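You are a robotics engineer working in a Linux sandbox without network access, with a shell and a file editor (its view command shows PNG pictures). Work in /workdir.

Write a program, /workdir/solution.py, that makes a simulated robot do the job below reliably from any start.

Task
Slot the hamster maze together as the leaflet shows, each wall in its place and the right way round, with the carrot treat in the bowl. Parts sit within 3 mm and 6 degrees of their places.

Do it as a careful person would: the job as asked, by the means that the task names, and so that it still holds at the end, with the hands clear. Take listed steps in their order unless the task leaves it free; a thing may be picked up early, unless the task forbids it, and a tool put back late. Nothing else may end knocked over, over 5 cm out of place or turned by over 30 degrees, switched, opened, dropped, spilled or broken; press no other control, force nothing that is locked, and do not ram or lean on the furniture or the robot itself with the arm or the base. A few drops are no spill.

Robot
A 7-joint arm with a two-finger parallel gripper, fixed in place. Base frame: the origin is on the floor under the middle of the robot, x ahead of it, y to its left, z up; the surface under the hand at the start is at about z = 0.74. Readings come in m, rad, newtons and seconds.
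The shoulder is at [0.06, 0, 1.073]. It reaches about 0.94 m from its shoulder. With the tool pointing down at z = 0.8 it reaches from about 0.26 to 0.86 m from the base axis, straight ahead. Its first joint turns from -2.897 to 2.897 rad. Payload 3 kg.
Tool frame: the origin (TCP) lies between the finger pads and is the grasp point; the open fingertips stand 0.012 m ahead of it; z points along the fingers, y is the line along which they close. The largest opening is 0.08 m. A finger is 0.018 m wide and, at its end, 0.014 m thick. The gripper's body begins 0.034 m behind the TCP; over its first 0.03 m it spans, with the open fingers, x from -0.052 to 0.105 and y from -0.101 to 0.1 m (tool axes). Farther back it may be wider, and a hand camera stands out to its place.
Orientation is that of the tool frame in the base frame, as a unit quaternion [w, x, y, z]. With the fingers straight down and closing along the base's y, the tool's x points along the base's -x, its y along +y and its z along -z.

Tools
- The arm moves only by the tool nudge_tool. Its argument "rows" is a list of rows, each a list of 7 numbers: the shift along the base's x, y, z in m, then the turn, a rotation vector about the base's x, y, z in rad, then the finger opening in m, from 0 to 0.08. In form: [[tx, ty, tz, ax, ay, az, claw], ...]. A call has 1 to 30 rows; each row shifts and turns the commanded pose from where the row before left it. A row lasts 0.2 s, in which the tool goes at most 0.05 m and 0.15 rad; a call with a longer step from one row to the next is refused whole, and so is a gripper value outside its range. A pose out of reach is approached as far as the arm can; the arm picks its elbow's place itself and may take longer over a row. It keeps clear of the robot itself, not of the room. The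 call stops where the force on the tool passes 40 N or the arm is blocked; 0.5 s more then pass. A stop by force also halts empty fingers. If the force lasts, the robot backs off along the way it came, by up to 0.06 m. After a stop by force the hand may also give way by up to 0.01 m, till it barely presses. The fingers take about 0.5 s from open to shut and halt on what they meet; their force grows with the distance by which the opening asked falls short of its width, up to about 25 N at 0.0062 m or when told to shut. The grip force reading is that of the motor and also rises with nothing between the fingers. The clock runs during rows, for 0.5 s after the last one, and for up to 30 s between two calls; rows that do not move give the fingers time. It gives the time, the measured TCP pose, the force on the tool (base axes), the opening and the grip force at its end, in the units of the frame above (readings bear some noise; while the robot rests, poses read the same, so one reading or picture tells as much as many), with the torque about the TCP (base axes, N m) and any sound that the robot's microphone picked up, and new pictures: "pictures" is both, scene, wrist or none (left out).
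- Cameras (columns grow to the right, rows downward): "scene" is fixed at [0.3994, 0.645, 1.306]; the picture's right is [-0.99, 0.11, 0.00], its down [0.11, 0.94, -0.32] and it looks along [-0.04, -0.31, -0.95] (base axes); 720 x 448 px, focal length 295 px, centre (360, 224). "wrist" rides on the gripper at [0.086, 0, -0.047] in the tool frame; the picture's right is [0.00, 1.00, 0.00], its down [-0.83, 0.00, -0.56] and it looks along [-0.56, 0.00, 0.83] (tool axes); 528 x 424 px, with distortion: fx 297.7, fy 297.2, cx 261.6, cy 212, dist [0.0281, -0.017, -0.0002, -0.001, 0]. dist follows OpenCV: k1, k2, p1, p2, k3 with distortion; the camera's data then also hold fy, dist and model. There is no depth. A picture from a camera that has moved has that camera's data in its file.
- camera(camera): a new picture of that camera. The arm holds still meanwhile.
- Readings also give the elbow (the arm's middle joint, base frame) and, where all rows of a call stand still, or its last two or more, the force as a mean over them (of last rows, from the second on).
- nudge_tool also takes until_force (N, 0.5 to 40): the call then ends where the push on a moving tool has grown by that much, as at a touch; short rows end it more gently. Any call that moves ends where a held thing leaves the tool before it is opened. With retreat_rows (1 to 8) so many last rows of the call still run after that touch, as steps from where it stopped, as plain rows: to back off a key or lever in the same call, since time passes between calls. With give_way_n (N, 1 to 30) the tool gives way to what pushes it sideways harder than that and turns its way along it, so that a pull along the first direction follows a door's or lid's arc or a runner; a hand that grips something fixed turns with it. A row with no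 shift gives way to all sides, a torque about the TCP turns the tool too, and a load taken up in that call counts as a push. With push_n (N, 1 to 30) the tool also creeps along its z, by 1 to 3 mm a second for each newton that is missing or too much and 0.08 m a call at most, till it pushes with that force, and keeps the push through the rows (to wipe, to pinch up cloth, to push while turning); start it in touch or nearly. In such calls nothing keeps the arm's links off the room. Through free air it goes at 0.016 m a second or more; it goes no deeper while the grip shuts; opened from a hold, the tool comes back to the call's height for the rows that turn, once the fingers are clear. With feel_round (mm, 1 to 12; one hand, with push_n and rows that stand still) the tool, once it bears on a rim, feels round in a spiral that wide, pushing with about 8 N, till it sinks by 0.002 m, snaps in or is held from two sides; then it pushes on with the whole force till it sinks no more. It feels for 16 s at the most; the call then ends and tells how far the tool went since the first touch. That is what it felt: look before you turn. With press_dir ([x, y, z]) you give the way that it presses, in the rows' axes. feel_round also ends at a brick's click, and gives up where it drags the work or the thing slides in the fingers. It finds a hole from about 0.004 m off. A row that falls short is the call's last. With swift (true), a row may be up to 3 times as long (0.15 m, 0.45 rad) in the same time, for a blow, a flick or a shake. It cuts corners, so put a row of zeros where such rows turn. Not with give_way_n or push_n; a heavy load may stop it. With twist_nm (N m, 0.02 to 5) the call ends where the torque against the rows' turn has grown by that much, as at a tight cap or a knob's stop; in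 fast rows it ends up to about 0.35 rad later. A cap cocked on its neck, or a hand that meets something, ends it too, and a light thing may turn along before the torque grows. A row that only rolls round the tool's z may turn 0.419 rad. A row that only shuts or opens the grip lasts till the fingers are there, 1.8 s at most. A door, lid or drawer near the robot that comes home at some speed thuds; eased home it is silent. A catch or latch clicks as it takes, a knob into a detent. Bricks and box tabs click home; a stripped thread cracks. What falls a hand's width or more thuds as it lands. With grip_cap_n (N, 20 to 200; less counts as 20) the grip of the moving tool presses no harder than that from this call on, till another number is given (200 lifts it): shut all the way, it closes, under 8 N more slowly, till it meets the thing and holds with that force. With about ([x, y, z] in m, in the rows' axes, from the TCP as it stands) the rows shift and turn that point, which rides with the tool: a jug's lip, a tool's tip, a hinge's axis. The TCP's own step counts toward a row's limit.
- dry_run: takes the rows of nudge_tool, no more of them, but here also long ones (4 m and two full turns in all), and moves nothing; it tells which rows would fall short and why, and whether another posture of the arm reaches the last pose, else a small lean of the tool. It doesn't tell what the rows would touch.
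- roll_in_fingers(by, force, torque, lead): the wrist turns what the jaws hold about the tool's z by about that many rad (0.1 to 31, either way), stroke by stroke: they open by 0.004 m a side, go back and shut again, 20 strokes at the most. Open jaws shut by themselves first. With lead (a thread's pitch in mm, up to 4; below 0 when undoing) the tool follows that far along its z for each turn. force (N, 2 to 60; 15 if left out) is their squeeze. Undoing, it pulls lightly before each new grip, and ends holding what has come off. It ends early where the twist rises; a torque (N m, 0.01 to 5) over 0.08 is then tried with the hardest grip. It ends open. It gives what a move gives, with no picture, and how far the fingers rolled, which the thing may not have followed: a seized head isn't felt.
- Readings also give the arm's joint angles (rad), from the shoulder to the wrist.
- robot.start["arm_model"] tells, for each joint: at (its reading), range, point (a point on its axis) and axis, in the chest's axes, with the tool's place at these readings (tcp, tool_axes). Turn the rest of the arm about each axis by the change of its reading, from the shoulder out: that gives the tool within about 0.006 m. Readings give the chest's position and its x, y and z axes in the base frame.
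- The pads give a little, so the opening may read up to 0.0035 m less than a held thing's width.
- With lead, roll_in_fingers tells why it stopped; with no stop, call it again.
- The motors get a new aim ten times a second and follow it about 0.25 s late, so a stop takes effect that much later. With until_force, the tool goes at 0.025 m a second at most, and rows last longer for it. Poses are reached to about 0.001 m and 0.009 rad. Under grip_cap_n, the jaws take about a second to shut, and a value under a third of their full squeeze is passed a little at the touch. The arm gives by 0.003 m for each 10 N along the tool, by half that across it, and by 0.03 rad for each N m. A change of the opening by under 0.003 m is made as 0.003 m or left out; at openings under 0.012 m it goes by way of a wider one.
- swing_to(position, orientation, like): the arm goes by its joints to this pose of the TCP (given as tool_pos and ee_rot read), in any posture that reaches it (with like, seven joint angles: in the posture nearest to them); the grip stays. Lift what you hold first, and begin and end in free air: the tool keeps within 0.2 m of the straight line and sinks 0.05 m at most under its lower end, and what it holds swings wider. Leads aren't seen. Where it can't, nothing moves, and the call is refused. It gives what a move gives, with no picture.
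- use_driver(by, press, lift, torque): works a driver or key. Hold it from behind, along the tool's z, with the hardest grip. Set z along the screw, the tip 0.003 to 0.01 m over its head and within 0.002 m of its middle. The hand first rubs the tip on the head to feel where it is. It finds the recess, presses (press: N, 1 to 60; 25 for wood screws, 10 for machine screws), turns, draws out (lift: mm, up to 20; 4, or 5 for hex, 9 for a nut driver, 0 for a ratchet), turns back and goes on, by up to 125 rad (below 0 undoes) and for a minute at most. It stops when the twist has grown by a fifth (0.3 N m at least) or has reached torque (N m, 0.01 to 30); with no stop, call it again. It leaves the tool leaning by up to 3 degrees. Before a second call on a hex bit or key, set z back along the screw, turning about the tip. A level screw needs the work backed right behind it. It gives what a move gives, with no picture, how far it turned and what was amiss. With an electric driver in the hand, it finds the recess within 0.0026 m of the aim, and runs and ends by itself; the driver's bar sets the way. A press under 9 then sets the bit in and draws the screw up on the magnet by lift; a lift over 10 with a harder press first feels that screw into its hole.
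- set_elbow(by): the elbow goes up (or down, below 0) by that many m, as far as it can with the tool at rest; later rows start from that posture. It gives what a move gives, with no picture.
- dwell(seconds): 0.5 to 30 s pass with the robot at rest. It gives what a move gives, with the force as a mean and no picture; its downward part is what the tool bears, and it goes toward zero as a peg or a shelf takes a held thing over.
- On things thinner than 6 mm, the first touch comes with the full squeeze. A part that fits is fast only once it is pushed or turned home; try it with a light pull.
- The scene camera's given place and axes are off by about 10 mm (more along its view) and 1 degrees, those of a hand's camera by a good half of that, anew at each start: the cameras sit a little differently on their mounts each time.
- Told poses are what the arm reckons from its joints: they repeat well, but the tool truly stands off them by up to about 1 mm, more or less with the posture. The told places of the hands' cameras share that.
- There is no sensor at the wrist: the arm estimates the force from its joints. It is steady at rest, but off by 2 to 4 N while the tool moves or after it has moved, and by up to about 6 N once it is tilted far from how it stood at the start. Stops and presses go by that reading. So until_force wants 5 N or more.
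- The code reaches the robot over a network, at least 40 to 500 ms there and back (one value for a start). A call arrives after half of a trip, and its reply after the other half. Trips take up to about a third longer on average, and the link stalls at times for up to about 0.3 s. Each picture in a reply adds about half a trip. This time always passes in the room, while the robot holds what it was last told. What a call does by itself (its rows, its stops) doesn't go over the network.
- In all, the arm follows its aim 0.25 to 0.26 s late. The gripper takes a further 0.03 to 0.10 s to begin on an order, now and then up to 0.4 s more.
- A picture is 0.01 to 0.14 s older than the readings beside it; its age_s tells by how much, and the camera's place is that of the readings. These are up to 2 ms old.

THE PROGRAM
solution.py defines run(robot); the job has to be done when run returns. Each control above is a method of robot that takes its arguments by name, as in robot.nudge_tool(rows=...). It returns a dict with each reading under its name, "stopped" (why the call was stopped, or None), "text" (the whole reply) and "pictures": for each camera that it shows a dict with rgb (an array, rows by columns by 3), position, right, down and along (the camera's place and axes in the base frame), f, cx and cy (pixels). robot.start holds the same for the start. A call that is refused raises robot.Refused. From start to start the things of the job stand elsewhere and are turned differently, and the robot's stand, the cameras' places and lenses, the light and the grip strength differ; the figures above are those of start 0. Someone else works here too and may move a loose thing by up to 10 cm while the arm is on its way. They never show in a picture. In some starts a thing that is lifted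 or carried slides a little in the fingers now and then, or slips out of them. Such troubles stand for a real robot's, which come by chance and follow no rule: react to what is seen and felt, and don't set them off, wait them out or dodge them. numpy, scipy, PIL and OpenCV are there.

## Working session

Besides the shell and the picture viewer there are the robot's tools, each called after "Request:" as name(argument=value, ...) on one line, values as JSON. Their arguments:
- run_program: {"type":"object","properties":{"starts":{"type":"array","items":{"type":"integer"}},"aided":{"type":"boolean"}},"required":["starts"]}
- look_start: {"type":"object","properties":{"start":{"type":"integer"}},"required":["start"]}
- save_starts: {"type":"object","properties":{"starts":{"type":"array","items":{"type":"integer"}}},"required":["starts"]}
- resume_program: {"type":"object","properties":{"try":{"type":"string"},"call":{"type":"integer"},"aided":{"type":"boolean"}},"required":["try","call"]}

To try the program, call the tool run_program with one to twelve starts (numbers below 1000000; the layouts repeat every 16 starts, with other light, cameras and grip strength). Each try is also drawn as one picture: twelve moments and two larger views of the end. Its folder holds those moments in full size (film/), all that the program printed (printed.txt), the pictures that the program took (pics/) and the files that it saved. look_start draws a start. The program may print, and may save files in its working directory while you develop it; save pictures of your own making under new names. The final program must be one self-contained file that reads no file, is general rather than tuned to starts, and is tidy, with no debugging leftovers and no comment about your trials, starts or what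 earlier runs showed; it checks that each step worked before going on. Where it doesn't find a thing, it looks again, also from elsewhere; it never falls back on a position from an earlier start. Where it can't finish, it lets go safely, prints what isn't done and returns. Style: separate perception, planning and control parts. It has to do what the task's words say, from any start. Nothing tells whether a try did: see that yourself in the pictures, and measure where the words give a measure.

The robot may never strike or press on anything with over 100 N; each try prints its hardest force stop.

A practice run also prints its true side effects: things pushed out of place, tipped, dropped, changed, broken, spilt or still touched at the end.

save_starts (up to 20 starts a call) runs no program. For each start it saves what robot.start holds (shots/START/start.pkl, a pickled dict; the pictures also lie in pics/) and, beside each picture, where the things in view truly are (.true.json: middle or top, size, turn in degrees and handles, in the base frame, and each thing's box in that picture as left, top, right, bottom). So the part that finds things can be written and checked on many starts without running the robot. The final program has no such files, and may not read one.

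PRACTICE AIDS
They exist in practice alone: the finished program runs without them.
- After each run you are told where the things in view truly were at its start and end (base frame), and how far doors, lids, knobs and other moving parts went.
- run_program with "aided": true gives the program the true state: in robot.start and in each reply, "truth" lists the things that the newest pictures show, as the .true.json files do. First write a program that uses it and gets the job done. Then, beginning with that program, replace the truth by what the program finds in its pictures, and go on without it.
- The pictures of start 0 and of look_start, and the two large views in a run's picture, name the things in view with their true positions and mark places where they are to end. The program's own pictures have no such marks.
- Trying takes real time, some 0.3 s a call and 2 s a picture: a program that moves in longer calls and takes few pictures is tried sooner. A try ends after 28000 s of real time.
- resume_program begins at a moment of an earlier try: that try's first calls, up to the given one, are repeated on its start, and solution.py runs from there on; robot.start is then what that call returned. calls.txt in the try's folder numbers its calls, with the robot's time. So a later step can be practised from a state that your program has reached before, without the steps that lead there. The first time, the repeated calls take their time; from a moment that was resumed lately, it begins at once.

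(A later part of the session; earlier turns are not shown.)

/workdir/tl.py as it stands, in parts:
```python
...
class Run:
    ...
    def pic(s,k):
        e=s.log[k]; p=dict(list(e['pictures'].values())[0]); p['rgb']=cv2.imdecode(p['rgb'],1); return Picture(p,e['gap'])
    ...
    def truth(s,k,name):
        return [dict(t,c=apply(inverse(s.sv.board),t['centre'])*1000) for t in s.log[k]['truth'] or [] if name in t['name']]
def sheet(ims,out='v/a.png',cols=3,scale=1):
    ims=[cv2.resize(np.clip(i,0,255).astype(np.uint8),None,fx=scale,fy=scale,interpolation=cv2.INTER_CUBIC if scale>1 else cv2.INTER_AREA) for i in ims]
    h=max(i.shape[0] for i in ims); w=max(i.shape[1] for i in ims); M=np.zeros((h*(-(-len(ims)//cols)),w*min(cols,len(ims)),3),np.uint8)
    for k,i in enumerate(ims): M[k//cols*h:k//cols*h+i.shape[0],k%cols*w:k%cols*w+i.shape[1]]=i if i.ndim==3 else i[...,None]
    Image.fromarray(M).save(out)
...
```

```bash
cd /workdir && cat src/70_job.py dev.py build.sh mkres.py tl.py
```

```text
# ----------------------------------------------------------------------------------------------
# The job
# ----------------------------------------------------------------------------------------------

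FLOOR_VIEWS = [viewpoint((0, -0.02, 0), 0.30, 0, -10 * DEG), viewpoint((0.11, -0.04, 0), 0.27, 0, -25 * DEG),
               viewpoint((-0.11, -0.04, 0), 0.27, 0, -25 * DEG), viewpoint((0, -0.02, 0), 0.22, 90 * DEG),
               viewpoint((0, -0.02, 0), 0.22, -45 * DEG)]
RACK_VIEWS = {LONG: camera_at((-0.303, -0.09, 0.235)), CROSS: camera_at((0.14, 0.0, 0.195), -90 * DEG)}
SEARCH_PLACES = [(-0.22, -0.15, BOARD_Z), (0.17, -0.15, BOARD_Z), (0, -0.1, BOARD_Z)]


class Job:
    def __init__(self, robot):
        self.start = robot.start
        self.arm, self.reach = Arm(robot), Reach(robot.start)
        self.parts = leaflet_parts()
        self.survey = self.held = None
        for shape, frames in RACKS.items():
            for wall, frame in zip(self.walls(shape), frames):
                wall.frame = frame
        for post, frame in zip(self.posts(), POST_STANDS):
            post.frame = frame

    def walls(self, shape):
        return [part for part in self.parts if isinstance(part, Wall) and part.shape is shape]

    def posts(self):
        return [part for part in self.parts if isinstance(part, Post)]

    def others(self, part=None):
        return [box for other in self.parts if other is not part and other.frame is not None
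                for box in other.boxes(other.frame)]

    # Getting about

    def travel(self, goal):
        """Goes up, across and down to a pose, over everything on the board."""
        arm, part = self.arm, self.held and self.held.part
        load = part.boxes(self.held.in_hand) if part else []
        height = travel_height(arm.aim, goal, arm.opening, load, fixed_boxes() + self.others(part))
        start, end = (at_height(tool, max(height, tool[2, 3])) for tool in (arm.aim, goal))
        stopped = arm.move(start, *self.reach.route(start, end), goal, rest=2)
        if stopped:
            raise Trouble(f"the arm was stopped on its way ({stopped})")

    def look(self, part=None):
        return self.survey.view(self.arm.look(), self.others(part))

    def look_from(self, tool, part=None):
        tool = self.reach.nearer(tool)
        self.travel(at_height(tool, max(tool[2, 3], travel_height(tool, tool, self.arm.opening, [], self.others()))))
        return self.look(part)

    # Finding things

    def set_board(self, board):
        self.arm.frame = self.reach.board = board

    def find_maze_floor(self):
        arm = self.arm
        self.set_board(find_board([Picture(self.start["pictures"][name], arm.gap) for name in ("scene", "wrist")], arm.tool))
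        pictures = []
        for tool in FLOOR_VIEWS:
            self.travel(self.reach.nearer(tool))
            pictures.append(arm.look())
            if len(pictures) == 1:
                board, likeness = match_floor(pictures[0], arm.frame)
                self.set_board(board)
        self.survey = Survey(pictures, arm.frame, self.others())
        self.set_board(self.survey.board)

    def read_rack(self, shape):
        """Tells which wall stands where in a rack, and which way round."""
        view = self.look_from(RACK_VIEWS[shape])
        walls, slots = self.walls(shape), RACKS[shape]
        colours = np.array([wall_colour(view, shape, slot) for slot in slots])
        misfit = np.linalg.norm(np.array([PAINTS[wall.colour] for wall in walls])[:, None] - colours, axis=2)
        for wall, k in zip(walls, linear_sum_assignment(misfit)[1]):
            wall.frame = slots[k]
        for wall in walls:
            view = self.survey.view(view.picture, self.others(wall))
            frame, share = fit_wall(view, shape, wall.frame)
            doors = doorways(view, shape, frame)
            if doors @ wall.doors[::-1] > doors @ wall.doors + 0.15:
                frame = frame @ pose(rotvec=np.pi * EZ)
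            wall.frame = frame

    def read_stands(self):
        """Tells which post is in which stand."""
        view = self.look_from(viewpoint((-0.33, -0.109, 0.05), 0.22, 0, 5 * DEG))
        redness = [hues(view.colours(apply(stand, (0, 0, POST_HEAD_Z)))[0])[0] for stand in POST_STANDS]
        for post in self.posts():
            post.frame = POST_STANDS[(np.argmax if post.colour == "red" else np.argmin)(redness)]

    def find_loose(self, part):
        bowl = isinstance(part, Bowl)
        mask, height, area, locate = (blue_mask, BOWL_HEIGHT, 0.001, locate_bowl) if bowl else (
            orange_mask, CARROT_SIDE, 0.0003, locate_carrot)
        for place in sorted(SEARCH_PLACES, key=lambda place: place[0] if bowl else -place[0]):
            first = self.look_from(viewpoint(place, 0.3, 0, -10 * DEG), part)
            for spot in spots(first, mask(first.picture.rgb), height, area)[:2]:
                second = self.look_from(viewpoint(spot, 0.18, 70 * DEG), part)
                frame, share = locate([first, second], spot)
                if share > 0.35:
                    part.frame = frame
                    return
        raise Trouble(f"the {part.name} was not found")

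    # Moving a part

    def take(self, part, hold):
        arm = self.arm
        pick = part.frame @ hold
        arm.opening = open_width(part)
        self.travel(shifted(pick, 0.035 * EZ))
        view = self.look(part)
        if arm.lower(pick[2, 3], pace=0.01):
            raise Trouble(f"the fingers met something at the {part.name}")
        arm.grip(0.0)
        if not part.width - 0.004 < arm.gap < part.width + 0.003:
            raise Trouble(f"the {part.name} is not in the fingers")
        self.held = (HeldWall if isinstance(part, Wall) else Held)(part, self.look(part))
        self.held.measure(self.look(part))
        arm.move(shifted(arm.aim, 0.015 * EZ), pace=0.008, rest=0)

    def sight_load(self):
        """Where the held part is now."""
        part = self.held.part
        if self.arm.gap < part.width / 2:
            raise Trouble(f"the {part.name} slipped out of the fingers")
        view = self.look(part)
        self.held.measure(view)
        view.blockers += part.boxes(view.tool @ self.held.in_hand)
        part.frame = self.survey.sighted_tool(view) @ self.held.in_hand
        return part.frame

    def bring(self, target, rounds):
        """Moves the held part to a pose, by sight."""
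        arm = self.arm
        for _ in range(rounds):
            frame = self.sight_load()
            shift, turn = difference(target, frame)
            if np.abs(shift[:2]).max() < 0.0003 and np.abs(turn).max() < 0.15 * DEG and abs(shift[2]) < 0.002:
                break
            arm.move(shifted(turned(arm.aim, turn, frame[:3, 3]), shift), pace=0.015, rest=2)

    def seat(self, part, goal):
        arm = self.arm
        self.travel(shifted(goal, (part.entry + 0.025) * EZ) @ inverse(self.held.in_hand))
        self.bring(shifted(goal, (part.entry + 0.004) * EZ), 1)
        for offset in np.array([(0, 0), (0, 0), (0, 0.8), (0, -0.8), (1, 0), (-1, 0), (0, 0), (0, 1.5), (0, -1.5)]) * MM:
            self.bring(shifted(goal, (part.entry + 0.004) * EZ) @ pose((*offset, 0)), 2)
            seated = (goal @ inverse(self.held.in_hand))[2, 3]
            if isinstance(part, Carrot):
                arm.lower(seated)
                return
            if part.entry < 0.02 or not arm.lower(seated + 0.008, 5.0):
                arm.lower(seated - 0.003, 5.0, pace=0.002)
            if arm.tool[2, 3] > seated + 0.002 and not isinstance(part, Post):
                self.sight_load()
                tool = arm.aim
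                steps = np.array([(0, 0.8), (0, -0.8), (1, 0), (0, 0.8), (-1, 0), (0, -0.8), (0, 0)]) * MM
                arm.rub([shifted(tool, goal[:3, :2] @ step) for step in steps for _ in range(2)], 4.0)
            frame = self.sight_load()
            shift, turn = difference(goal, frame)
            if abs(shift[2]) < 0.002 and np.linalg.norm(turn) < (0.8 if isinstance(part, Wall) else 4) * DEG:
                return
            arm.move(at_height(arm.aim, seated + part.entry + 0.006), pace=0.01, rest=2)
        raise Trouble(f"the {part.name} does not go into its place")

    def release(self):
        arm, part = self.arm, self.held.part
        arm.grip(part.width + 0.008)
        self.held = None
        arm.move(shifted(arm.aim, 0.03 * EZ), pace=0.01, rest=0)

    def fit(self, part):
        if isinstance(part, (Bowl, Carrot)):
            self.find_loose(part)
        plan = plan_carry(part, holds(part), homes(part), fixed_boxes() + self.others(part), self.reach)
        if plan is None:
            raise Trouble(f"the {part.name} can't be reached")
        hold, goal = plan
        self.take(part, hold)
        goal = min(homes(part), key=lambda home: np.linalg.norm(difference(home @ inverse(self.held.in_hand), goal @ hold)[1]))
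        self.seat(part, goal)
        self.release()
        part.frame = goal

    def build(self):
        if self.survey is None:
            self.find_maze_floor()
            for shape in (CROSS, LONG):
                self.read_rack(shape)
            self.read_stands()
        for part in self.parts:
            try:
                if not part.done:
                    self.fit(part)
                    part.done = True
            except Trouble as trouble:
                print("TROUBLE", part.name, trouble)
                self.held, part.frame = None, None
                self.arm.grip(max(self.arm.gap + 0.01, 0.03))
                self.arm.move(at_height(self.arm.aim, 0.17))
                spot = self.arm.tool[:3, 3] * (1, 1, 0)
                self.arm.opening = 0.08
                for yaw in (0, 90):
                    self.look_from(viewpoint(spot, 0.3, yaw * DEG))
        self.travel(self.reach.nearer(FLOOR_VIEWS[0]))


def run(robot):
    try:
        Job(robot).build()
    except Trouble as trouble:
        print(trouble)


# ---- development log (not part of the final program)
import pickle as _pickle, time as _time
np.set_printoptions(precision=1, suppress=True, linewidth=170)
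_STATE = {}; _RESUME = None; _LOG = []; _JOB = [None]; _N = [0]
def _r(T, ref=None):
    d, r = difference(T, np.eye(4) if ref is None else ref); return f"{d*1000} {r/DEG}"
def _truth(reply, part, arm):
    c = [t for t in reply.get('truth', []) if all(w in t['name'] for w in part.name.split()) and 'treat bowl' != t['name'][:10] * (part.name != 'bowl')]
    if not c or part.frame is None: return ''
    ref = arm.tool[:3, 3] if _JOB[0].held else part.frame[:3, 3]
    t = min(c, key=lambda t: np.linalg.norm(apply(inverse(arm.frame), t['centre']) - ref))
    return f"TRUE c{apply(inverse(arm.frame), t['centre'])*1000} yaw {t['yaw']-np.arctan2(arm.frame[1,0],arm.frame[0,0])/DEG:.0f} tilt {t['tilt']} z{(np.array(t['foot_top_z'])-.765)*1000}"
class _Robot:
    def __init__(self, robot):
        self._r = robot; self.start = robot.start; self.last = {}
        if _RESUME:
            import base64
            self.start = {**_pickle.loads(base64.b64decode(_RESUME))['start'], **robot.start}
    def __getattr__(self, name):
        f = getattr(self._r, name)
        def call(**k):
            rep = f(**k); _N[0] += 1; self.last = rep
            job = _JOB[0]
            if name == 'camera':
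                d = {c: {**p, 'rgb': cv2.imencode('.png', np.asarray(p['rgb'], np.uint8))[1]} for c, p in rep['pictures'].items()}
                _LOG.append(dict(n=_N[0], pictures=d, truth=rep.get('truth'), gap=job.arm.gap, held=job.held and (job.held.part.name, job.held.in_hand), frames=[(p.name, p.frame) for p in job.parts]))
            elif name != 'dry_run':
                A = job.arm; T = inverse(A.frame) @ tool_pose(rep)
                extra = [l[:100] for l in rep['text'].split('\n') if 'sound' in l or 'hear' in l or 'short' in l]
                print(f"   #{_N[0]} {name[:5]} t{rep['clock']:.0f} at{T[:3,3]*1000} off{_r(T, A.aim)} F{A.frame[:3,:3].T@rep['contact_force']} gap {rep['finger_gap']*1000:.1f} q3 {rep['joint angles'][2]:.2f}", (rep['stopped'] or '').replace('the force on the tool changed by as much a','TOUCH').replace('stopped in ','')[:40], *extra)
            _STATE[_N[0]] = dict(frames=[(p.frame, p.done) for p in job.parts])
            return rep
        return call
def _wrap(cls, name, after=None, before=None):
    f = getattr(cls, name)
    def g(self, *a, **k):
        if before: before(self, *a, **k)
        r = f(self, *a, **k)
        if after: after(self, r, *a, **k)
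        return r
    setattr(cls, name, g)
def _mid(part):
    return (0, 0, {Bowl: .0135, Carrot: 0, Post: .0605}.get(type(part)) if not isinstance(part, Wall) else part.shape.height / 2)
def _after_measure(self, r, view, *a):
    if not hasattr(self, '_first'): self._first = self.in_hand
    print(f"  pic{len(_LOG)-1} measure {r:.2f} slid {_r(self.in_hand, self._first)}")
def _after_sight(self, frame, *a):
    part = self.held.part
    print(f"  sight c{apply(frame, _mid(part))*1000} r{difference(frame, min(homes(part), key=lambda h: np.linalg.norm(difference(h, frame)[1])))[1]/DEG}", _truth(self.arm.robot.last, part, self.arm))
_wrap(Held, 'measure', _after_measure); _wrap(HeldWall, 'measure', _after_measure)
_wrap(Job, 'sight_load', _after_sight)
_wrap(Job, 'fit', before=lambda self, part: print(f'== {part.name} (call {_N[0]})'))
_wrap(Job, 'take', before=lambda self, part, hold: print(f" take c{apply(part.frame,_mid(part))*1000} tilt {tilt(part.frame)/DEG:.0f} hold {hold[:3,3]*1000} lean {np.arcsin(-hold[2,0])/DEG:.0f}", _truth(self.arm.robot.last, part, self.arm)))
_wrap(Job, 'find_maze_floor', lambda self, r: print('board', _r(self.survey.board), 'quality', round(self.survey.quality, 2), 'mount', _r(self.survey.mount, MOUNT)))
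_wrap(Job, 'read_rack', lambda self, r, shape: print('rack', [(w.colour, np.round(w.frame[:2, 3] * 1000, 1).tolist(), round(np.arctan2(w.frame[1,0], w.frame[0,0]) / DEG)) for w in self.walls(shape) + self.posts()]))
def _init(self, r, robot):
    _JOB[0] = self
    if _RESUME:
        import base64
        st = _pickle.loads(base64.b64decode(_RESUME)); _N[0] = st['call']
        self.survey = Survey.__new__(Survey); self.survey.__dict__.update(st['survey']); self.set_board(self.survey.board)
        for p, (f, d) in zip(self.parts, st['frames']): p.frame, p.done = f, d
_wrap(Job, '__init__', _init)
_run = run
def run(robot):
    t0 = _time.time()
    try: _run(_Robot(robot))
    finally:
        sv = _JOB[0].survey
        _pickle.dump(dict(start={k: _JOB[0].start[k] for k in ('arm_model', 'chest position')}, log=_LOG, state=_STATE, survey=sv and dict(board=sv.board, mount=sv.mount, edge_bias=sv.edge_bias)), open('log.pkl', 'wb'))
        print('calls', _N[0], 'pics', len(_LOG), 'real', round(_time.time() - t0))
#!/bin/sh
cd /workdir; cat src/[0-9]*.py > sol.py; cp sol.py solution.py
[ "$1" = dev ] && cat dev.py >> solution.py
python -c "import solution"
"""mkres.py TRY CALL [extra.py] [done=n]: dev build that resumes from a logged state."""
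import sys,pickle,base64,glob,os
os.system('./build.sh dev')
d=glob.glob(f'runs/{sys.argv[1]}*')[0]; call=int(sys.argv[2]); L=pickle.load(open(d+'/log.pkl','rb'))
st=L['state'][min(k for k in L['state'] if k>call)]
blob=base64.b64encode(pickle.dumps(dict(call=call,survey=L['survey'],frames=st['frames'],start=L['start']))).decode()
s=open('solution.py').read()+f"\n_RESUME = {blob!r}\n"
if len(sys.argv)>3: s+=open(sys.argv[3]).read()
open('solution.py','w').write(s); print(os.path.basename(d),[int(x[1]) for x in st['frames']])
import pickle,json,glob,time,sys,numpy as np
from sol import *
from PIL import Image
np.set_printoptions(precision=2,suppress=True,linewidth=170)
LAY={0:(-127,-614,-45),1:(-127,-714,-45),2:(-127,-564,-90),3:(-177,-664,-45),4:(-277,-664,-45),5:(-227,-664,-45),6:(-227,-664,-45),7:(-177,-664,-45),8:(-227,-664,-45),9:(-127,-614,-45),10:(-177,-614,-45),11:(-127,-614,-45),12:(-127,-664,-45),13:(-77,-614,-90),14:(-227,-614,-45),15:(-127,-614,-45)}
def trueboard(i):
    x,y,a=LAY[i%16]; return pose((0,0,.765),a*DEG*EZ)@pose((-x*MM,-y*MM,0))
def err(T,ref=np.eye(4)):
    d,r=difference(inverse(ref)@T,np.eye(4)); return np.r_[d*1000,r/DEG]
class Run:
    def __init__(s,name):
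        s.dir=glob.glob(f'/workdir/runs/{name}*')[0]; d=pickle.load(open(s.dir+'/log.pkl','rb')); s.log=d['log']
        s.sv=Survey.__new__(Survey); s.sv.__dict__.update(d['survey']); s.start=int(s.dir.split('start')[-1].split('_')[0])
    def pic(s,k):
        e=s.log[k]; p=dict(list(e['pictures'].values())[0]); p['rgb']=cv2.imdecode(p['rgb'],1); return Picture(p,e['gap'])
    def parts(s,k):
        P=leaflet_parts()
        for p,(n,f) in zip(P,s.log[k]['frames']): p.frame=f
        return P
    def view(s,k,but=None):
        P=s.parts(k); return s.sv.view(s.pic(k),[b for i,p in enumerate(P) if p.frame is not None and i!=but for b in p.boxes(p.frame)])
    def truth(s,k,name):
        return [dict(t,c=apply(inverse(s.sv.board),t['centre'])*1000) for t in s.log[k]['truth'] or [] if name in t['name']]
def sheet(ims,out='v/a.png',cols=3,scale=1):
    ims=[cv2.resize(np.clip(i,0,255).astype(np.uint8),None,fx=scale,fy=scale,interpolation=cv2.INTER_CUBIC if scale>1 else cv2.INTER_AREA) for i in ims]
    h=max(i.shape[0] for i in ims); w=max(i.shape[1] for i in ims); M=np.zeros((h*(-(-len(ims)//cols)),w*min(cols,len(ims)),3),np.uint8)
    for k,i in enumerate(ims): M[k//cols*h:k//cols*h+i.shape[0],k%cols*w:k%cols*w+i.shape[1]]=i if i.ndim==3 else i[...,None]
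    Image.fromarray(M).save(out)
def dots(view,pts,im=None,col=(255,0,255),scale=1):
    im=cv2.resize(view.picture.rgb,None,fx=scale,fy=scale,interpolation=cv2.INTER_CUBIC) if im is None else im
    for x,y in (view.picture.project(view.eye,pts)+.5)*scale-.5:
        if 0<=x<im.shape[1]-1 and 0<=y<im.shape[0]-1: im[int(round(y)),int(round(x))]=col
    return im
```

```bash
cd /workdir && ls runs/010_start4 runs/010_start4/film | head -40 && grep -n -A22 "== brown cross wall (call 224" runs/010_start4/printed.txt | cut -c1-220; sed -n 1,5p runs/010_start4/calls.txt; sed -n 222,250p runs/010_start4/calls.txt | cut -c1-260
```

```text
runs/010_start4:
calls.txt
film
film.png
log.pkl
pics
printed.txt
solution.py

runs/010_start4/film:
00_0s.png
01_29s.png
02_56s.png
03_78s.png
04_109s.png
05_140s.png
06_170s.png
07_212s.png
08_263s.png
09_331s.png
10_411s.png
11_507s.png
268:== brown cross wall (call 224)
269- take c[365.   16.1  19. ] tilt 0 hold [-60.   0.  61.] lean 20 TRUE c[365.2  16.6  17.4] yaw 0 tilt 0 z[-16.  54.]
270-   #225 nudge t325 at[364.8 -43.8  80. ] off[-0.2  0.1  0. ] [-0.  -0.1  0.1] F[-1.8  2.  -0.6] gap 24.0 q3 0.00 
271-   #227 nudge t327 at[364.6 -43.8  45.1] off[-0.4  0.1  0.1] [-0.  -0.1  0.1] F[-1.1  0.8  1.7] gap 24.0 q3 0.01 
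272-   #228 nudge t328 at[364.8 -43.8  45.3] off[-0.2  0.1  0.3] [-0.1 -0.1 -0. ] F[-1.1  0.8  1.6] gap 3.8 q3 0.01 
273-  pic93 measure 0.99 slid [0. 0. 0.] [0. 0. 0.]
274-   #231 nudge t330 at[364.9 -43.7  60.1] off[-0.1  0.2  0.1] [-0.  -0.1  0.1] F[-0.   0.3  1.4] gap 3.8 q3 0.01 
275-   #232 nudge t331 at[362.8 -44.4 146.8] off[242.8   4.7  -9.7] [ 0.  -0.2  0.1] F[-2.9  1.2  0.5] gap 0.0 q3 0.01 row 5: the held thing left the tool; the
276-TROUBLE brown cross wall the arm was stopped on its way (stopped in row 5: the held thing left the tool; the commanded pose is now the measured one)
277-   #233 nudge t332 at[362.6 -44.2 146.7] off[-0.2  0.2 -0.1] [0.  0.1 0. ] F[-0.4  0.7 -0.2] gap 30.1 q3 0.01 
278-   #234 nudge t334 at[363.5 -44.4 169.7] off[ 0.8  0.1 -0.3] [0.  0.1 0. ] F[-2.   0.1  0.7] gap 30.1 q3 0.00 
279-   #235 nudge t336 at[ 341.3 -113.9  218.8] off[ 0.3 -0.4 -0.4] [ 0.1 -0.1  0. ] F[0.4 0.4 2.6] gap 80.0 q3 -0.13 
280-   #237 nudge t340 at[ 335.5 -114.7  219.2] off[ 1.2 -0.5 -0. ] [-0.2 -0.1 -0.1] F[-2.1  1.8  2.5] gap 80.0 q3 0.13 
281-== pink cross wall (call 238)
282- take c[275.  16.  19.] tilt 0 hold [-50.   0.  61.] lean -0 TRUE c[274.7  16.6  17.4] yaw 0 tilt 0 z[-16.  54.]
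283-   #239 nudge t345 at[276.1 -34.2  79.4] off[ 1.1 -0.2 -0.6] [-0.2  0.1  0. ] F[-1.5 -0.2  1.8] gap 23.7 q3 -0.09 
284-   #241 nudge t348 at[275.9 -34.5  44.6] off[ 0.9 -0.5 -0.4] [-0.2  0.1  0.1] F[2.3 2.2 1.3] gap 23.7 q3 -0.12 
285-   #242 nudge t349 at[275.6 -34.5  44.7] off[ 0.6 -0.5 -0.3] [-0.1  0.2  0. ] F[1.1 1.4 1.9] gap 3.8 q3 -0.12 
286-  pic98 measure 1.00 slid [0. 0. 0.] [0. 0. 0.]
287-   #245 nudge t351 at[275.8 -33.8  59.6] off[ 0.8  0.2 -0.4] [-0.2  0.1  0. ] F[-1.5  1.2 -1.2] gap 3.8 q3 -0.12 
288-   #246 nudge t352 at[275.4 -34.  140.8] off[215.4   6.  -15. ] [0.1 0.  0. ] F[-1.7  1.4  0.3] gap 0.0 q3 -0.12 row 4: the held thing left the tool; the
289-TROUBLE pink cross wall the arm was stopped on its way (stopped in row 4: the held thing left the tool; the commanded pose is now the measured one)
290-   #247 nudge t353 at[275.3 -33.9 141. ] off[-0.1  0.1  0.2] [-0.1  0.   0. ] F[-3.2  0.9 -1. ] gap 30.1 q3 -0.12 
1 3.8 s nudge_tool
2 4.0 s camera
3 6.6 s nudge_tool
4 6.7 s camera
5 9.7 s nudge_tool
222 316.4 s camera
223 317.6 s nudge_tool
224 319.0 s nudge_tool
225 324.6 s nudge_tool
226 324.7 s camera
227 327.1 s nudge_tool
228 328.2 s nudge_tool
229 328.4 s camera
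230 328.6 s camera
231 330.1 s nudge_tool
232 331.4 s nudge_tool
233 332.5 s nudge_tool
234 333.6 s nudge_tool
235 336.0 s nudge_tool
236 336.2 s camera
237 340.4 s nudge_tool
238 340.5 s camera
239 345.4 s nudge_tool
240 345.6 s camera
241 348.0 s nudge_tool
242 349.0 s nudge_tool
243 349.2 s camera
244 349.4 s camera
245 350.8 s nudge_tool
246 352.0 s nudge_tool
247 353.1 s nudge_tool
248 354.1 s nudge_tool
249 356.6 s nudge_tool
250 356.7 s camera
```

```bash
cd /workdir && for s in 3 4 5; do echo START $s; grep -n -B12 "held thing left" runs/010_start$s/printed.txt | cut -c1-200 | grep -v "^--" | head -60; done
```

```text
START 3
207-   #183 nudge t297 at[-120.4   11.9   61.1] off[1.4 1.1 3.1] [0.1 0.1 0.3] F[0.6 1.8 0.2] gap 3.9 q3 -0.50 row 7: TOUCHs was asked; the commanded p
208-  pic72 measure 0.98 slid [ 0.1  0.  -0. ] [0.  0.1 0. ]
209-  sight c[-120.1   11.9   35.3] r[-0.   0.   0.2] TRUE c[-120.9   11.7   35.5] yaw 0 tilt 0 z[ 0. 70.]
210-   #185 nudge t299 at[-120.4   11.9   61.1] off[0. 0. 0.] [-0.1  0.   0. ] F[0.8 1.6 0.1] gap 12.0 q3 -0.50 
211-   #186 nudge t300 at[-120.6   10.7   90.9] off[-0.2 -1.2 -0.2] [-0.1  0.1  0. ] F[ 1.6  2.3 -1.1] gap 12.0 q3 -0.54 
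212-== brown cross wall (call 186)
213- take c[230.   16.2  19. ] tilt 0 hold [ 0.  0. 61.] lean -0 TRUE c[229.8  16.5  19.3] yaw 0 tilt 0 z[-16.  54.]
214-   #187 nudge t304 at[229.3  15.5  79.4] off[-0.7 -0.6 -0.6] [ 0.  -0.2  0.2] F[0.4 2.2 0.5] gap 23.9 q3 -0.56 
215-   #189 nudge t307 at[229.3  15.   44.5] off[-0.7 -1.1 -0.5] [ 0.  -0.2  0.1] F[0.3 2.5 0.5] gap 23.9 q3 -0.53 
216-   #190 nudge t308 at[229.3  15.   44.6] off[-0.7 -1.1 -0.4] [ 0.  -0.2  0.1] F[1.1 2.7 0.4] gap 3.9 q3 -0.53 
217-  pic75 measure 1.00 slid [0. 0. 0.] [0. 0. 0.]
218-   #193 nudge t310 at[228.7  15.5  59.5] off[-1.3 -0.6 -0.5] [ 0.  -0.2  0.1] F[ 0.1  2.1 -1.6] gap 3.9 q3 -0.53 
219:   #194 nudge t312 at[217.6  16.  147.4] off[97.6  5.9 -8.4] [ 0.  -0.3  0.1] F[-0.1  3.4 -0.4] gap 0.0 q3 -0.60 row 5: the held thing left the tool; the
220:TROUBLE brown cross wall the arm was stopped on its way (stopped in row 5: the held thing left the tool; the commanded pose is now the measured one)
START 4
263-   #221 nudge t316 at[-119.7    0.9   61. ] off[ 0.6 -0.8  2.8] [-0.   0.4  0.2] F[-1.1 -0.9  1.1] gap 3.8 q3 -0.11 row 8: TOUCHs was asked; the commanded p
264-  pic90 measure 1.00 slid [0. 0. 0.] [0. 0. 0.]
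265-  sight c[-119.7   11.6   34.7] r[-0.   0.1  0. ] TRUE c[-119.9   12.3   33.3] yaw 0 tilt 0 z[ 0. 70.]
266-   #223 nudge t318 at[-119.7    0.9   60.9] off[ 0.   0.  -0.1] [0. 0. 0.] F[-1.  -1.   1.1] gap 12.2 q3 -0.11 
267-   #224 nudge t319 at[-119.5    0.6   90.5] off[ 0.1 -0.3 -0.5] [-0. -0. -0.] F[-2.9  1.3 -0.3] gap 12.2 q3 -0.11 
268-== brown cross wall (call 224)
269- take c[365.   16.1  19. ] tilt 0 hold [-60.   0.  61.] lean 20 TRUE c[365.2  16.6  17.4] yaw 0 tilt 0 z[-16.  54.]
270-   #225 nudge t325 at[364.8 -43.8  80. ] off[-0.2  0.1  0. ] [-0.  -0.1  0.1] F[-1.8  2.  -0.6] gap 24.0 q3 0.00 
271-   #227 nudge t327 at[364.6 -43.8  45.1] off[-0.4  0.1  0.1] [-0.  -0.1  0.1] F[-1.1  0.8  1.7] gap 24.0 q3 0.01 
272-   #228 nudge t328 at[364.8 -43.8  45.3] off[-0.2  0.1  0.3] [-0.1 -0.1 -0. ] F[-1.1  0.8  1.6] gap 3.8 q3 0.01 
273-  pic93 measure 0.99 slid [0. 0. 0.] [0. 0. 0.]
274-   #231 nudge t330 at[364.9 -43.7  60.1] off[-0.1  0.2  0.1] [-0.  -0.1  0.1] F[-0.   0.3  1.4] gap 3.8 q3 0.01 
275:   #232 nudge t331 at[362.8 -44.4 146.8] off[242.8   4.7  -9.7] [ 0.  -0.2  0.1] F[-2.9  1.2  0.5] gap 0.0 q3 0.01 row 5: the held thing left the tool; the
276:TROUBLE brown cross wall the arm was stopped on its way (stopped in row 5: the held thing left the tool; the commanded pose is now the measured one)
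277-   #233 nudge t332 at[362.6 -44.2 146.7] off[-0.2  0.2 -0.1] [0.  0.1 0. ] F[-0.4  0.7 -0.2] gap 30.1 q3 0.01 
278-   #234 nudge t334 at[363.5 -44.4 169.7] off[ 0.8  0.1 -0.3] [0.  0.1 0. ] F[-2.   0.1  0.7] gap 30.1 q3 0.00 
279-   #235 nudge t336 at[ 341.3 -113.9  218.8] off[ 0.3 -0.4 -0.4] [ 0.1 -0.1  0. ] F[0.4 0.4 2.6] gap 80.0 q3 -0.13 
280-   #237 nudge t340 at[ 335.5 -114.7  219.2] off[ 1.2 -0.5 -0. ] [-0.2 -0.1 -0.1] F[-2.1  1.8  2.5] gap 80.0 q3 0.13 
281-== pink cross wall (call 238)
282- take c[275.  16.  19.] tilt 0 hold [-50.   0.  61.] lean -0 TRUE c[274.7  16.6  17.4] yaw 0 tilt 0 z[-16.  54.]
283-   #239 nudge t345 at[276.1 -34.2  79.4] off[ 1.1 -0.2 -0.6] [-0.2  0.1  0. ] F[-1.5 -0.2  1.8] gap 23.7 q3 -0.09 
284-   #241 nudge t348 at[275.9 -34.5  44.6] off[ 0.9 -0.5 -0.4] [-0.2  0.1  0.1] F[2.3 2.2 1.3] gap 23.7 q3 -0.12 
285-   #242 nudge t349 at[275.6 -34.5  44.7] off[ 0.6 -0.5 -0.3] [-0.1  0.2  0. ] F[1.1 1.4 1.9] gap 3.8 q3 -0.12 
286-  pic98 measure 1.00 slid [0. 0. 0.] [0. 0. 0.]
287-   #245 nudge t351 at[275.8 -33.8  59.6] off[ 0.8  0.2 -0.4] [-0.2  0.1  0. ] F[-1.5  1.2 -1.2] gap 3.8 q3 -0.12 
288:   #246 nudge t352 at[275.4 -34.  140.8] off[215.4   6.  -15. ] [0.1 0.  0. ] F[-1.7  1.4  0.3] gap 0.0 q3 -0.12 row 4: the held thing left the tool; the
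289:TROUBLE pink cross wall the arm was stopped on its way (stopped in row 4: the held thing left the tool; the commanded pose is now the measured one)
START 5
190-   #157 nudge t230 at[42.  41.7 59.2] off[-0.1 -0.5 -9.9] [ 0.2  0.2 -0.1] F[-2.5 -0.7  3.5] gap 4.0 q3 0.09 
191-  pic68 measure 0.97 slid [0.2 0.  0.1] [0.  0.2 0. ]
192-  sight c[-0.4 40.9 28.7] r[ 0.2 -0.1 -0.1] TRUE c[-0.1 41.9 28.7] yaw 0 tilt 0 z[-12.  70.]
193-   #159 nudge t232 at[42.5 42.3 57.4] off[ 0.5  0.6 -1.8] [-0.6  0.1  0.1] F[-1.9 -0.2 -0.9] gap 11.9 q3 0.09 
194-   #160 nudge t234 at[42.7 42.  87.7] off[ 0.6  0.3 -1.5] [-0.6  0.1  0.1] F[-1.6 -0.6 -1.2] gap 11.9 q3 0.09 
195-== brown long wall (call 160)
196- take c[-302.9   61.    25. ] tilt 0 hold [ 0.  0. 73.] lean -0 TRUE c[-303.5   60.6   24.8] yaw 0 tilt 0 z[-16.  66.]
197-   #161 nudge t237 at[-302.3   62.3   90.4] off[ 0.6  1.3 -1.6] [-0.3  0.4  0.1] F[-1.3 -1.2 -0.5] gap 24.1 q3 0.16 
198-   #163 nudge t240 at[-302.7   61.8   56. ] off[ 0.3  0.8 -1. ] [-0.3  0.4  0.1] F[-1.6  0.6  0.3] gap 24.1 q3 0.15 
199-   #164 nudge t241 at[-302.7   61.6   56. ] off[ 0.3  0.6 -1. ] [-0.4  0.5  0.1] F[-1.7  0.3  0.7] gap 4.0 q3 0.15 
200-  pic71 measure 1.00 slid [0. 0. 0.] [0. 0. 0.]
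201-   #167 nudge t243 at[-302.6   61.5   70.4] off[ 0.3  0.5 -1.6] [-0.3  0.4  0.1] F[-1.3  0.3 -1. ] gap 4.0 q3 0.16 
202:   #168 nudge t245 at[-251.    68.3  155.9] off[-251.8  -32.7   58.9] [-0.3  0.1  0.1] F[-2.3 -0.6 -0.2] gap 0.0 q3 0.18 row 6: the held thing left the tool; the
203:TROUBLE brown long wall the arm was stopped on its way (stopped in row 6: the held thing left the tool; the commanded pose is now the measured one)
```

```bash
cd /workdir
python - <<'E'
from tl import *
ims=[]
for name in ('010_start3','010_start4','010_start5'):
    R=Run(name)
    for k,e in enumerate(R.log):
        if k>1 and R.log[k]['gap']>0.07 and k>14 and any(f is None for n,f in e['frames'][2:11]) and len(ims)<20:
            miss=[n for n,f in e['frames'][2:11] if f is None]
            print(name,k,e['n'],miss)
E
sed -n 200,225p runs/010_start5/printed.txt | cut -c1-200
```

```text
010_start3 76 198 ['brown cross wall']
010_start3 77 200 ['brown cross wall']
010_start4 94 236 ['brown cross wall']
010_start4 95 238 ['brown cross wall']
010_start4 99 250 ['brown cross wall', 'pink cross wall']
010_start4 100 252 ['brown cross wall', 'pink cross wall']
010_start5 72 172 ['brown long wall']
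010_start5 73 174 ['brown long wall']
010_start5 75 182 ['brown long wall', 'green long wall']
010_start5 76 184 ['brown long wall', 'green long wall']
010_start5 151 376 ['brown long wall', 'green long wall']
010_start5 152 378 ['brown long wall', 'green long wall']
  pic71 measure 1.00 slid [0. 0. 0.] [0. 0. 0.]
   #167 nudge t243 at[-302.6   61.5   70.4] off[ 0.3  0.5 -1.6] [-0.3  0.4  0.1] F[-1.3  0.3 -1. ] gap 4.0 q3 0.16 
   #168 nudge t245 at[-251.    68.3  155.9] off[-251.8  -32.7   58.9] [-0.3  0.1  0.1] F[-2.3 -0.6 -0.2] gap 0.0 q3 0.18 row 6: the held thing left the tool; the
TROUBLE brown long wall the arm was stopped on its way (stopped in row 6: the held thing left the tool; the commanded pose is now the measured one)
   #169 nudge t246 at[-251.    68.3  155.8] off[-0.1 -0.1 -0.1] [0. 0. 0.] F[-1.8 -0.1 -0.4] gap 29.9 q3 0.18 
   #170 nudge t247 at[-251.    68.   169.9] off[-0.1 -0.4 -0.1] [ 0. -0. -0.] F[-0.9 -0.4 -2.1] gap 29.9 q3 0.18 
   #171 nudge t252 at[-250.7   19.4  219.7] off[0.3 0.6 0.5] [-0.2 -0.   0.1] F[-0.9 -0.4 -0.4] gap 79.9 q3 -0.03 
   #173 nudge t256 at[-201.4   68.1  219.3] off[0.4 0.1 0.1] [0.1 0.1 0.2] F[-1.6 -1.6 -0.3] gap 79.9 q3 0.16 
== green long wall (call 174)
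 take c[-303.   11.   25.] tilt 0 hold [ 0.  0. 73.] lean -0 TRUE c[-303.4    9.7   24.8] yaw 0 tilt 2 z[-16.  66.]
   #175 nudge t259 at[-303.5   11.4   92.6] off[-0.5  0.4  0.6] [0.1 0.1 0.2] F[-1.6 -0.1  0.4] gap 24.1 q3 0.19 
   #177 nudge t262 at[-303.7   12.4   59.5] off[-0.7  1.4  2.5] [ 0.3 -0.   0.2] F[-2.2  1.8  3.6] gap 24.5 q3 0.15 
   #178 nudge t267 at[-303.5   14.8   61.3] off[-0.6  3.8  4.3] [1.3 0.2 0.2] F[-2.5  4.6  4.8] gap 16.6 q3 0.15 
TROUBLE green long wall the green long wall is not in the fingers
   #179 nudge t269 at[-303.    15.5   62.3] off[0.  4.5 5.3] [1.9 0.6 0.3] F[-1.4 -0.9 -1.2] gap 29.5 q3 0.15 
   #180 nudge t271 at[-303.3   10.9  170.3] off[-0.3 -0.1  0.3] [ 0.1 -0.2  0.2] F[-2.1 -0.6 -1.1] gap 29.5 q3 0.20 
   #181 nudge t276 at[-303.1  -38.7  219.7] off[ 0.2 -0.4  0.5] [-0.  -0.1  0. ] F[-2.1  0.3 -0.5] gap 79.9 q3 0.04 
   #183 nudge t280 at[-254.    10.8  219.4] off[ 0.1 -0.2  0.2] [-0.2  0.2  0.2] F[-1.3 -2.2 -0.6] gap 79.9 q3 0.16 
== yellow long wall (call 184)
 take c[-302.9  111.    25. ] tilt 0 hold [ 0.  0. 73.] lean -0 TRUE c[-303.6  110.1   24.8] yaw 0 tilt 0 z[-16.  66.]
   #185 nudge t284 at[-303.2  111.5   92.7] off[-0.3  0.5  0.7] [-0.2  0.2  0.2] F[-2.  -0.3  0.1] gap 24.5 q3 0.15 
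   #187 nudge t286 at[-302.7  110.9   57.5] off[ 0.2 -0.1  0.5] [-0.2  0.2  0.2] F[-1.4  0.6  0.6] gap 24.5 q3 0.11 
   #188 nudge t287 at[-302.7  110.8   57.6] off[ 0.2 -0.2  0.6] [-0.2  0.2  0.1] F[-1.3 -0.   0.9] gap 4.0 q3 0.11 
  pic79 measure 1.00 slid [0. 0. 0.] [0. 0. 0.]
   #191 nudge t289 at[-302.8  110.7   72.5] off[ 0.1 -0.3  0.5] [-0.2  0.2  0.2] F[-1.3 -0.8 -1. ] gap 4.0 q3 0.12 
   #192 nudge t294 at[  1.3 -18.9  98.9] off[0.5 0.1 0.3] [-0.   0.  -0.2] F[-1.8 -0.4 -0.3] gap 4.0 q3 0.06 
```

```bash
cd /workdir && python - <<'E'
from tl import *
ims=[]
for name,ks in (('010_start3',(76,77)),('010_start4',(94,99,100)),('010_start5',(72,))):
    R=Run(name)
    for k in ks:
        ims.append(R.pic(k).rgb)
        print(name,k,[(t['name'],np.round(t['c']),t['yaw'],t['tilt'],t['size'],t['foot_top_z']) for t in R.truth(k,'wall') if t['tilt']>1])
sheet(ims)
print(R.log[72]['truth'][:3])
E
```

```text
010_start3 76 [('brown cross wall', array([194.,  16.,   0.]), 37.0, 90, [0.004, 0.206, 0.07], [0.763, 0.767])]
010_start3 77 [('brown cross wall', array([194.,  16.,   0.]), 37.0, 90, [0.004, 0.206, 0.07], [0.763, 0.767])]
010_start4 94 []
010_start4 99 [('pink cross wall', array([238.,  10.,  -2.]), 37.0, 90, [0.004, 0.206, 0.07], [0.763, 0.767])]
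010_start4 100 [('pink cross wall', array([238.,  10.,  -2.]), 37.0, 90, [0.004, 0.206, 0.07], [0.763, 0.767])]
010_start5 72 [('green long wall', array([-303.,   10.,   25.]), -45.0, 2, [0.266, 0.004, 0.082], [0.749, 0.831]), ('brown long wall', array([-301.,   37.,   29.]), -45.0, 37, [0.266, 0.004, 0.082], [0.76, 0.828])]
[{'name': 'green long wall', 'centre': [0.423, 0.53, 0.79], 'size': [0.266, 0.004, 0.082], 'yaw': -45.0, 'tilt': 2, 'foot_top_z': [0.749, 0.831]}, {'name': 'yellow long wall', 'centre': [0.494, 0.602, 0.79], 'size': [0.266, 0.004, 0.082], 'yaw': -45.0, 'tilt': 0, 'foot_top_z': [0.749, 0.831]}, {'name': 'blue long wall', 'centre': [0.66, 0.338, 0.794], 'size': [0.266, 0.004, 0.082], 'yaw': -45.0, 'tilt': 0, 'foot_top_z': [0.753, 0.835]}]
```

View /workdir/v/a.png

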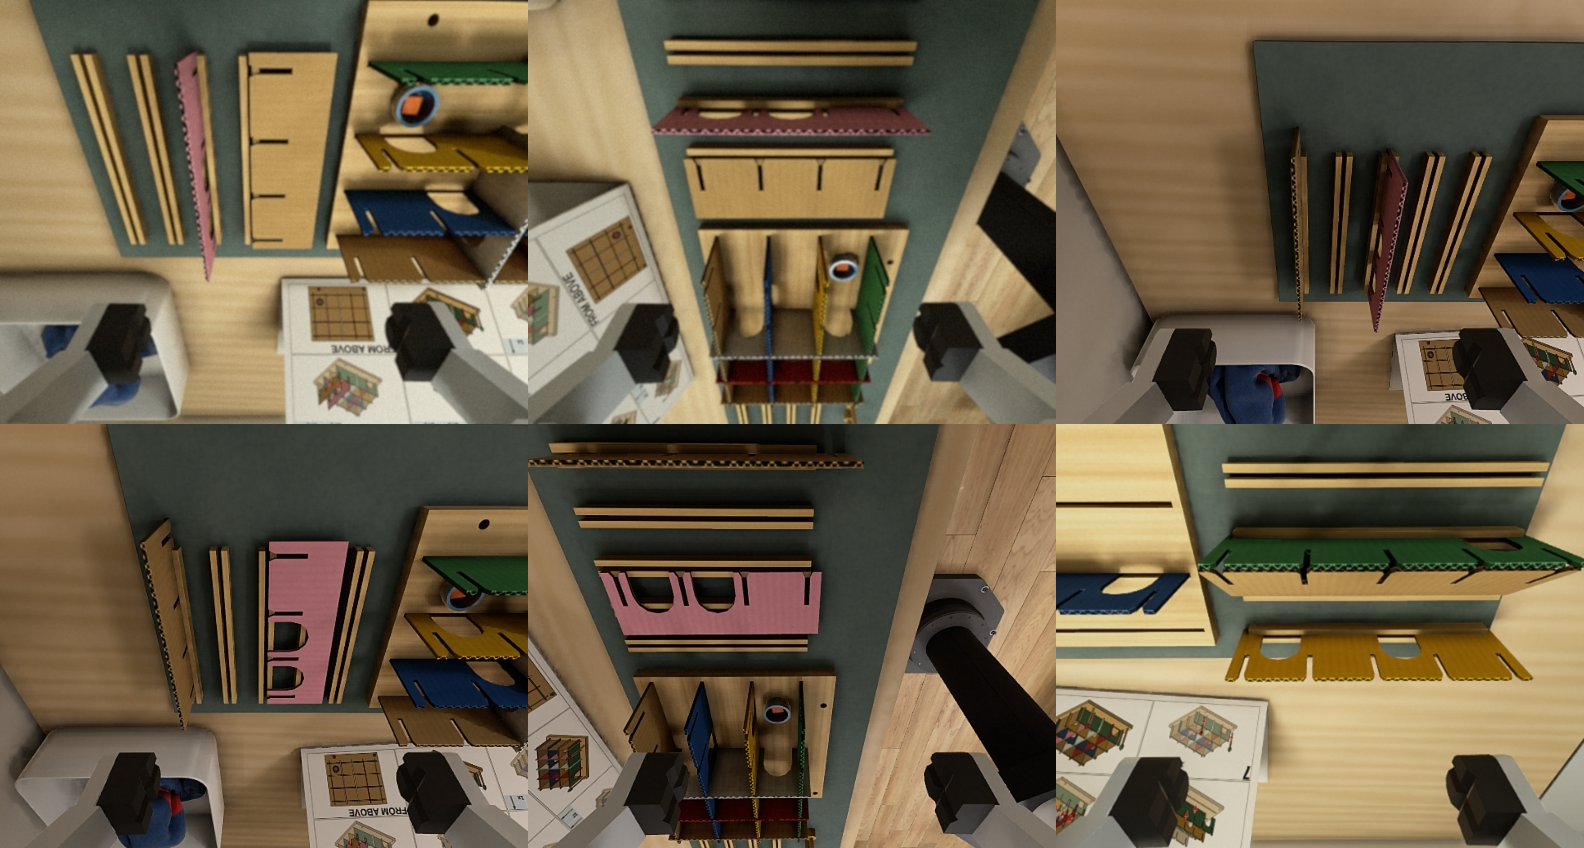

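```bash
cd /workdir
python - <<'E'
from tl import *
R=Run('010_start8')
ks=[k for k,e in enumerate(R.log) if e['held'] and 'post' in e['held'][0]]
print(ks[:12], ks[0]-2)
ims=[R.pic(k).rgb[120:400,170:350] for k in [ks[0]-2,ks[0]-1]+ks[:6]]
sheet(ims,cols=4,scale=2.2)
print([t for t in R.log[ks[0]]['truth'] if 'post' in t['name']])
E
grep -n -A26 "== red post" runs/010_start8/printed.txt | cut -c1-170; grep -n -i -m3 -A6 "short" runs/010_start2/printed.txt | cut -c1-260
```

```text
[102, 103, 104, 105, 106, 107, 108, 109, 110, 111, 112, 113] 100
[{'name': 'green marker post', 'centre': [0.298, 0.487, 0.809], 'size': [0.016, 0.016, 0.121], 'yaw': -45.0, 'tilt': 0, 'foot_top_z': [0.749, 0.87]}, {'name': 'red marker post', 'centre': [0.341, 0.444, 0.81], 'size': [0.016, 0.016, 0.121], 'yaw': -45.0, 'tilt': 1, 'foot_top_z': [0.749, 0.87]}]
296:== red post (call 251)
297- take c[-300.  -109.    44.5] tilt 0 hold [  0.   0. 107.] lean -0 TRUE c[-299.6 -110.1   43.4] yaw 0 tilt 0 z[-16. 105.]
298-   #252 nudge t419 at[-299.7 -108.   126. ] off[0.3 1.  0. ] [ 0.3 -0.3 -0.2] F[-0.1  1.1  0.6] gap 32.1 q3 0.17 
299-   #254 nudge t422 at[-299.8 -108.2   91.6] off[0.2 0.8 0.6] [ 0.3 -0.3 -0.2] F[0.5 0.9 1.2] gap 32.1 q3 0.11 
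300-   #255 nudge t423 at[-299.8 -108.3   91.6] off[0.2 0.7 0.6] [ 0.3 -0.3 -0.2] F[0.6 1.  1.4] gap 15.0 q3 0.11 
301-  pic102 measure 0.67 slid [0. 0. 0.] [0. 0. 0.]
302-   #258 nudge t426 at[-300.  -108.8  106. ] off[-0.   0.2  0. ] [ 0.3 -0.3 -0.2] F[ 1.   1.1 -1.1] gap 15.0 q3 0.12 
303-   #259 nudge t431 at[  90.6 -106.2  131.8] off[ 0.3  1.5 -0.2] [-0.1 -0.3 -0.4] F[-1.6 -0.4 -0.1] gap 15.0 q3 -0.21 
304-  pic103 measure 0.82 slid [ 1.4 -0.2 -0.7] [-0.  1. -0.]
305-  sight c[  90.8 -107.4   86.2] r[-0.9 -0.4 -0.3] TRUE c[  90.8 -108.3   84.4] yaw -45 tilt 1 z[ 24. 146.]
306-   #261 nudge t433 at[  89.7 -108.6  110.5] off[-0.1  1.5  0.1] [ 0.1 -0.2 -0.2] F[-0.3  0.4  1.1] gap 15.0 q3 -0.19 
307-  pic104 measure 0.84 slid [ 1.9 -0.2 -1.8] [-0.1  1.2 -0. ]
308-  sight c[  90. -109.   66.] r[-0.1 -0.1  0.1] TRUE c[  90.1 -109.    63.4] yaw -45 tilt 0 z[  3. 124.]
309-   #263 nudge t437 at[  89.9 -108.2   95.6] off[0.1 1.9 5.3] [ 0.1 -0.2 -0.2] F[-0.4  1.7  1.9] gap 15.0 q3 -0.18 row 12: TOUCHs was asked; the commanded 
310-  pic105 measure 0.75 slid [ 3.5 -0.2 -2.2] [-0.1  2.  -0. ]
311-  sight c[  90.1 -109.1   51.3] r[-0.8 -0.3  0.1] TRUE c[  90.1 -109.    48.4] yaw -44 tilt 0 z[-12. 109.]
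312-   #265 nudge t439 at[  89.9 -108.9  110.8] off[ 0.  -0.7 -0.5] [-0.  0.  0.] F[ 0.4 -0.1 -0.9] gap 15.0 q3 -0.18 
313-  pic106 measure 0.92 slid [ 4.6 -0.1 -2.6] [-0.1  2.3 -0. ]
314-  sight c[  90.3 -111.    67.2] r[-1.1 -0.3  0.2] TRUE c[  90.8 -109.7   63.4] yaw -44 tilt 0 z[  3. 124.]
315-   #267 nudge t441 at[  90.3 -108.   108.2] off[ 0.5 -1.  -0.4] [ 0.1 -0.4  0.2] F[-0.8  0.9 -0.1] gap 15.0 q3 -0.18 
316-  pic107 measure 0.81 slid [ 6.4 -0.  -3. ] [-0.2  3.1 -0. ]
317-  sight c[  90.8 -109.8   64.5] r[-0.8 -0.5  0.2] TRUE c[  90.1 -107.6   60.4] yaw -44 tilt 1 z[  0. 122.]
318-   #269 nudge t443 at[  89.6 -107.4  108.3] off[ 0.4 -0.6 -0.4] [-0.  -0.1 -0.2] F[0.8 0.6 0.3] gap 15.0 q3 -0.17 
319-   #270 nudge t445 at[  89.6 -107.1  107.6] off[ 0.3 -0.2 18.4] [-0.  -0.1 -0.2] F[0.8 0.6 1.8] gap 15.0 q3 -0.16 row 4: TOUCHs was asked; the commanded p
320-  pic108 measure 0.81 slid [ 8.8  0.  -3. ] [-0.2  4.4 -0.1]
321-  sight c[  89.9 -109.7   64. ] r[-1.4 -0.1 -0.3] TRUE c[  89.3 -106.9   60.4] yaw -45 tilt 2 z[  0. 121.]
322-   #272 nudge t447 at[  89.8 -107.1  109.9] off[ 0.2 -0.1 -0.3] [-0. -0.  0.] F[0.1 0.8 0.1] gap 15.0 q3 -0.17 
```

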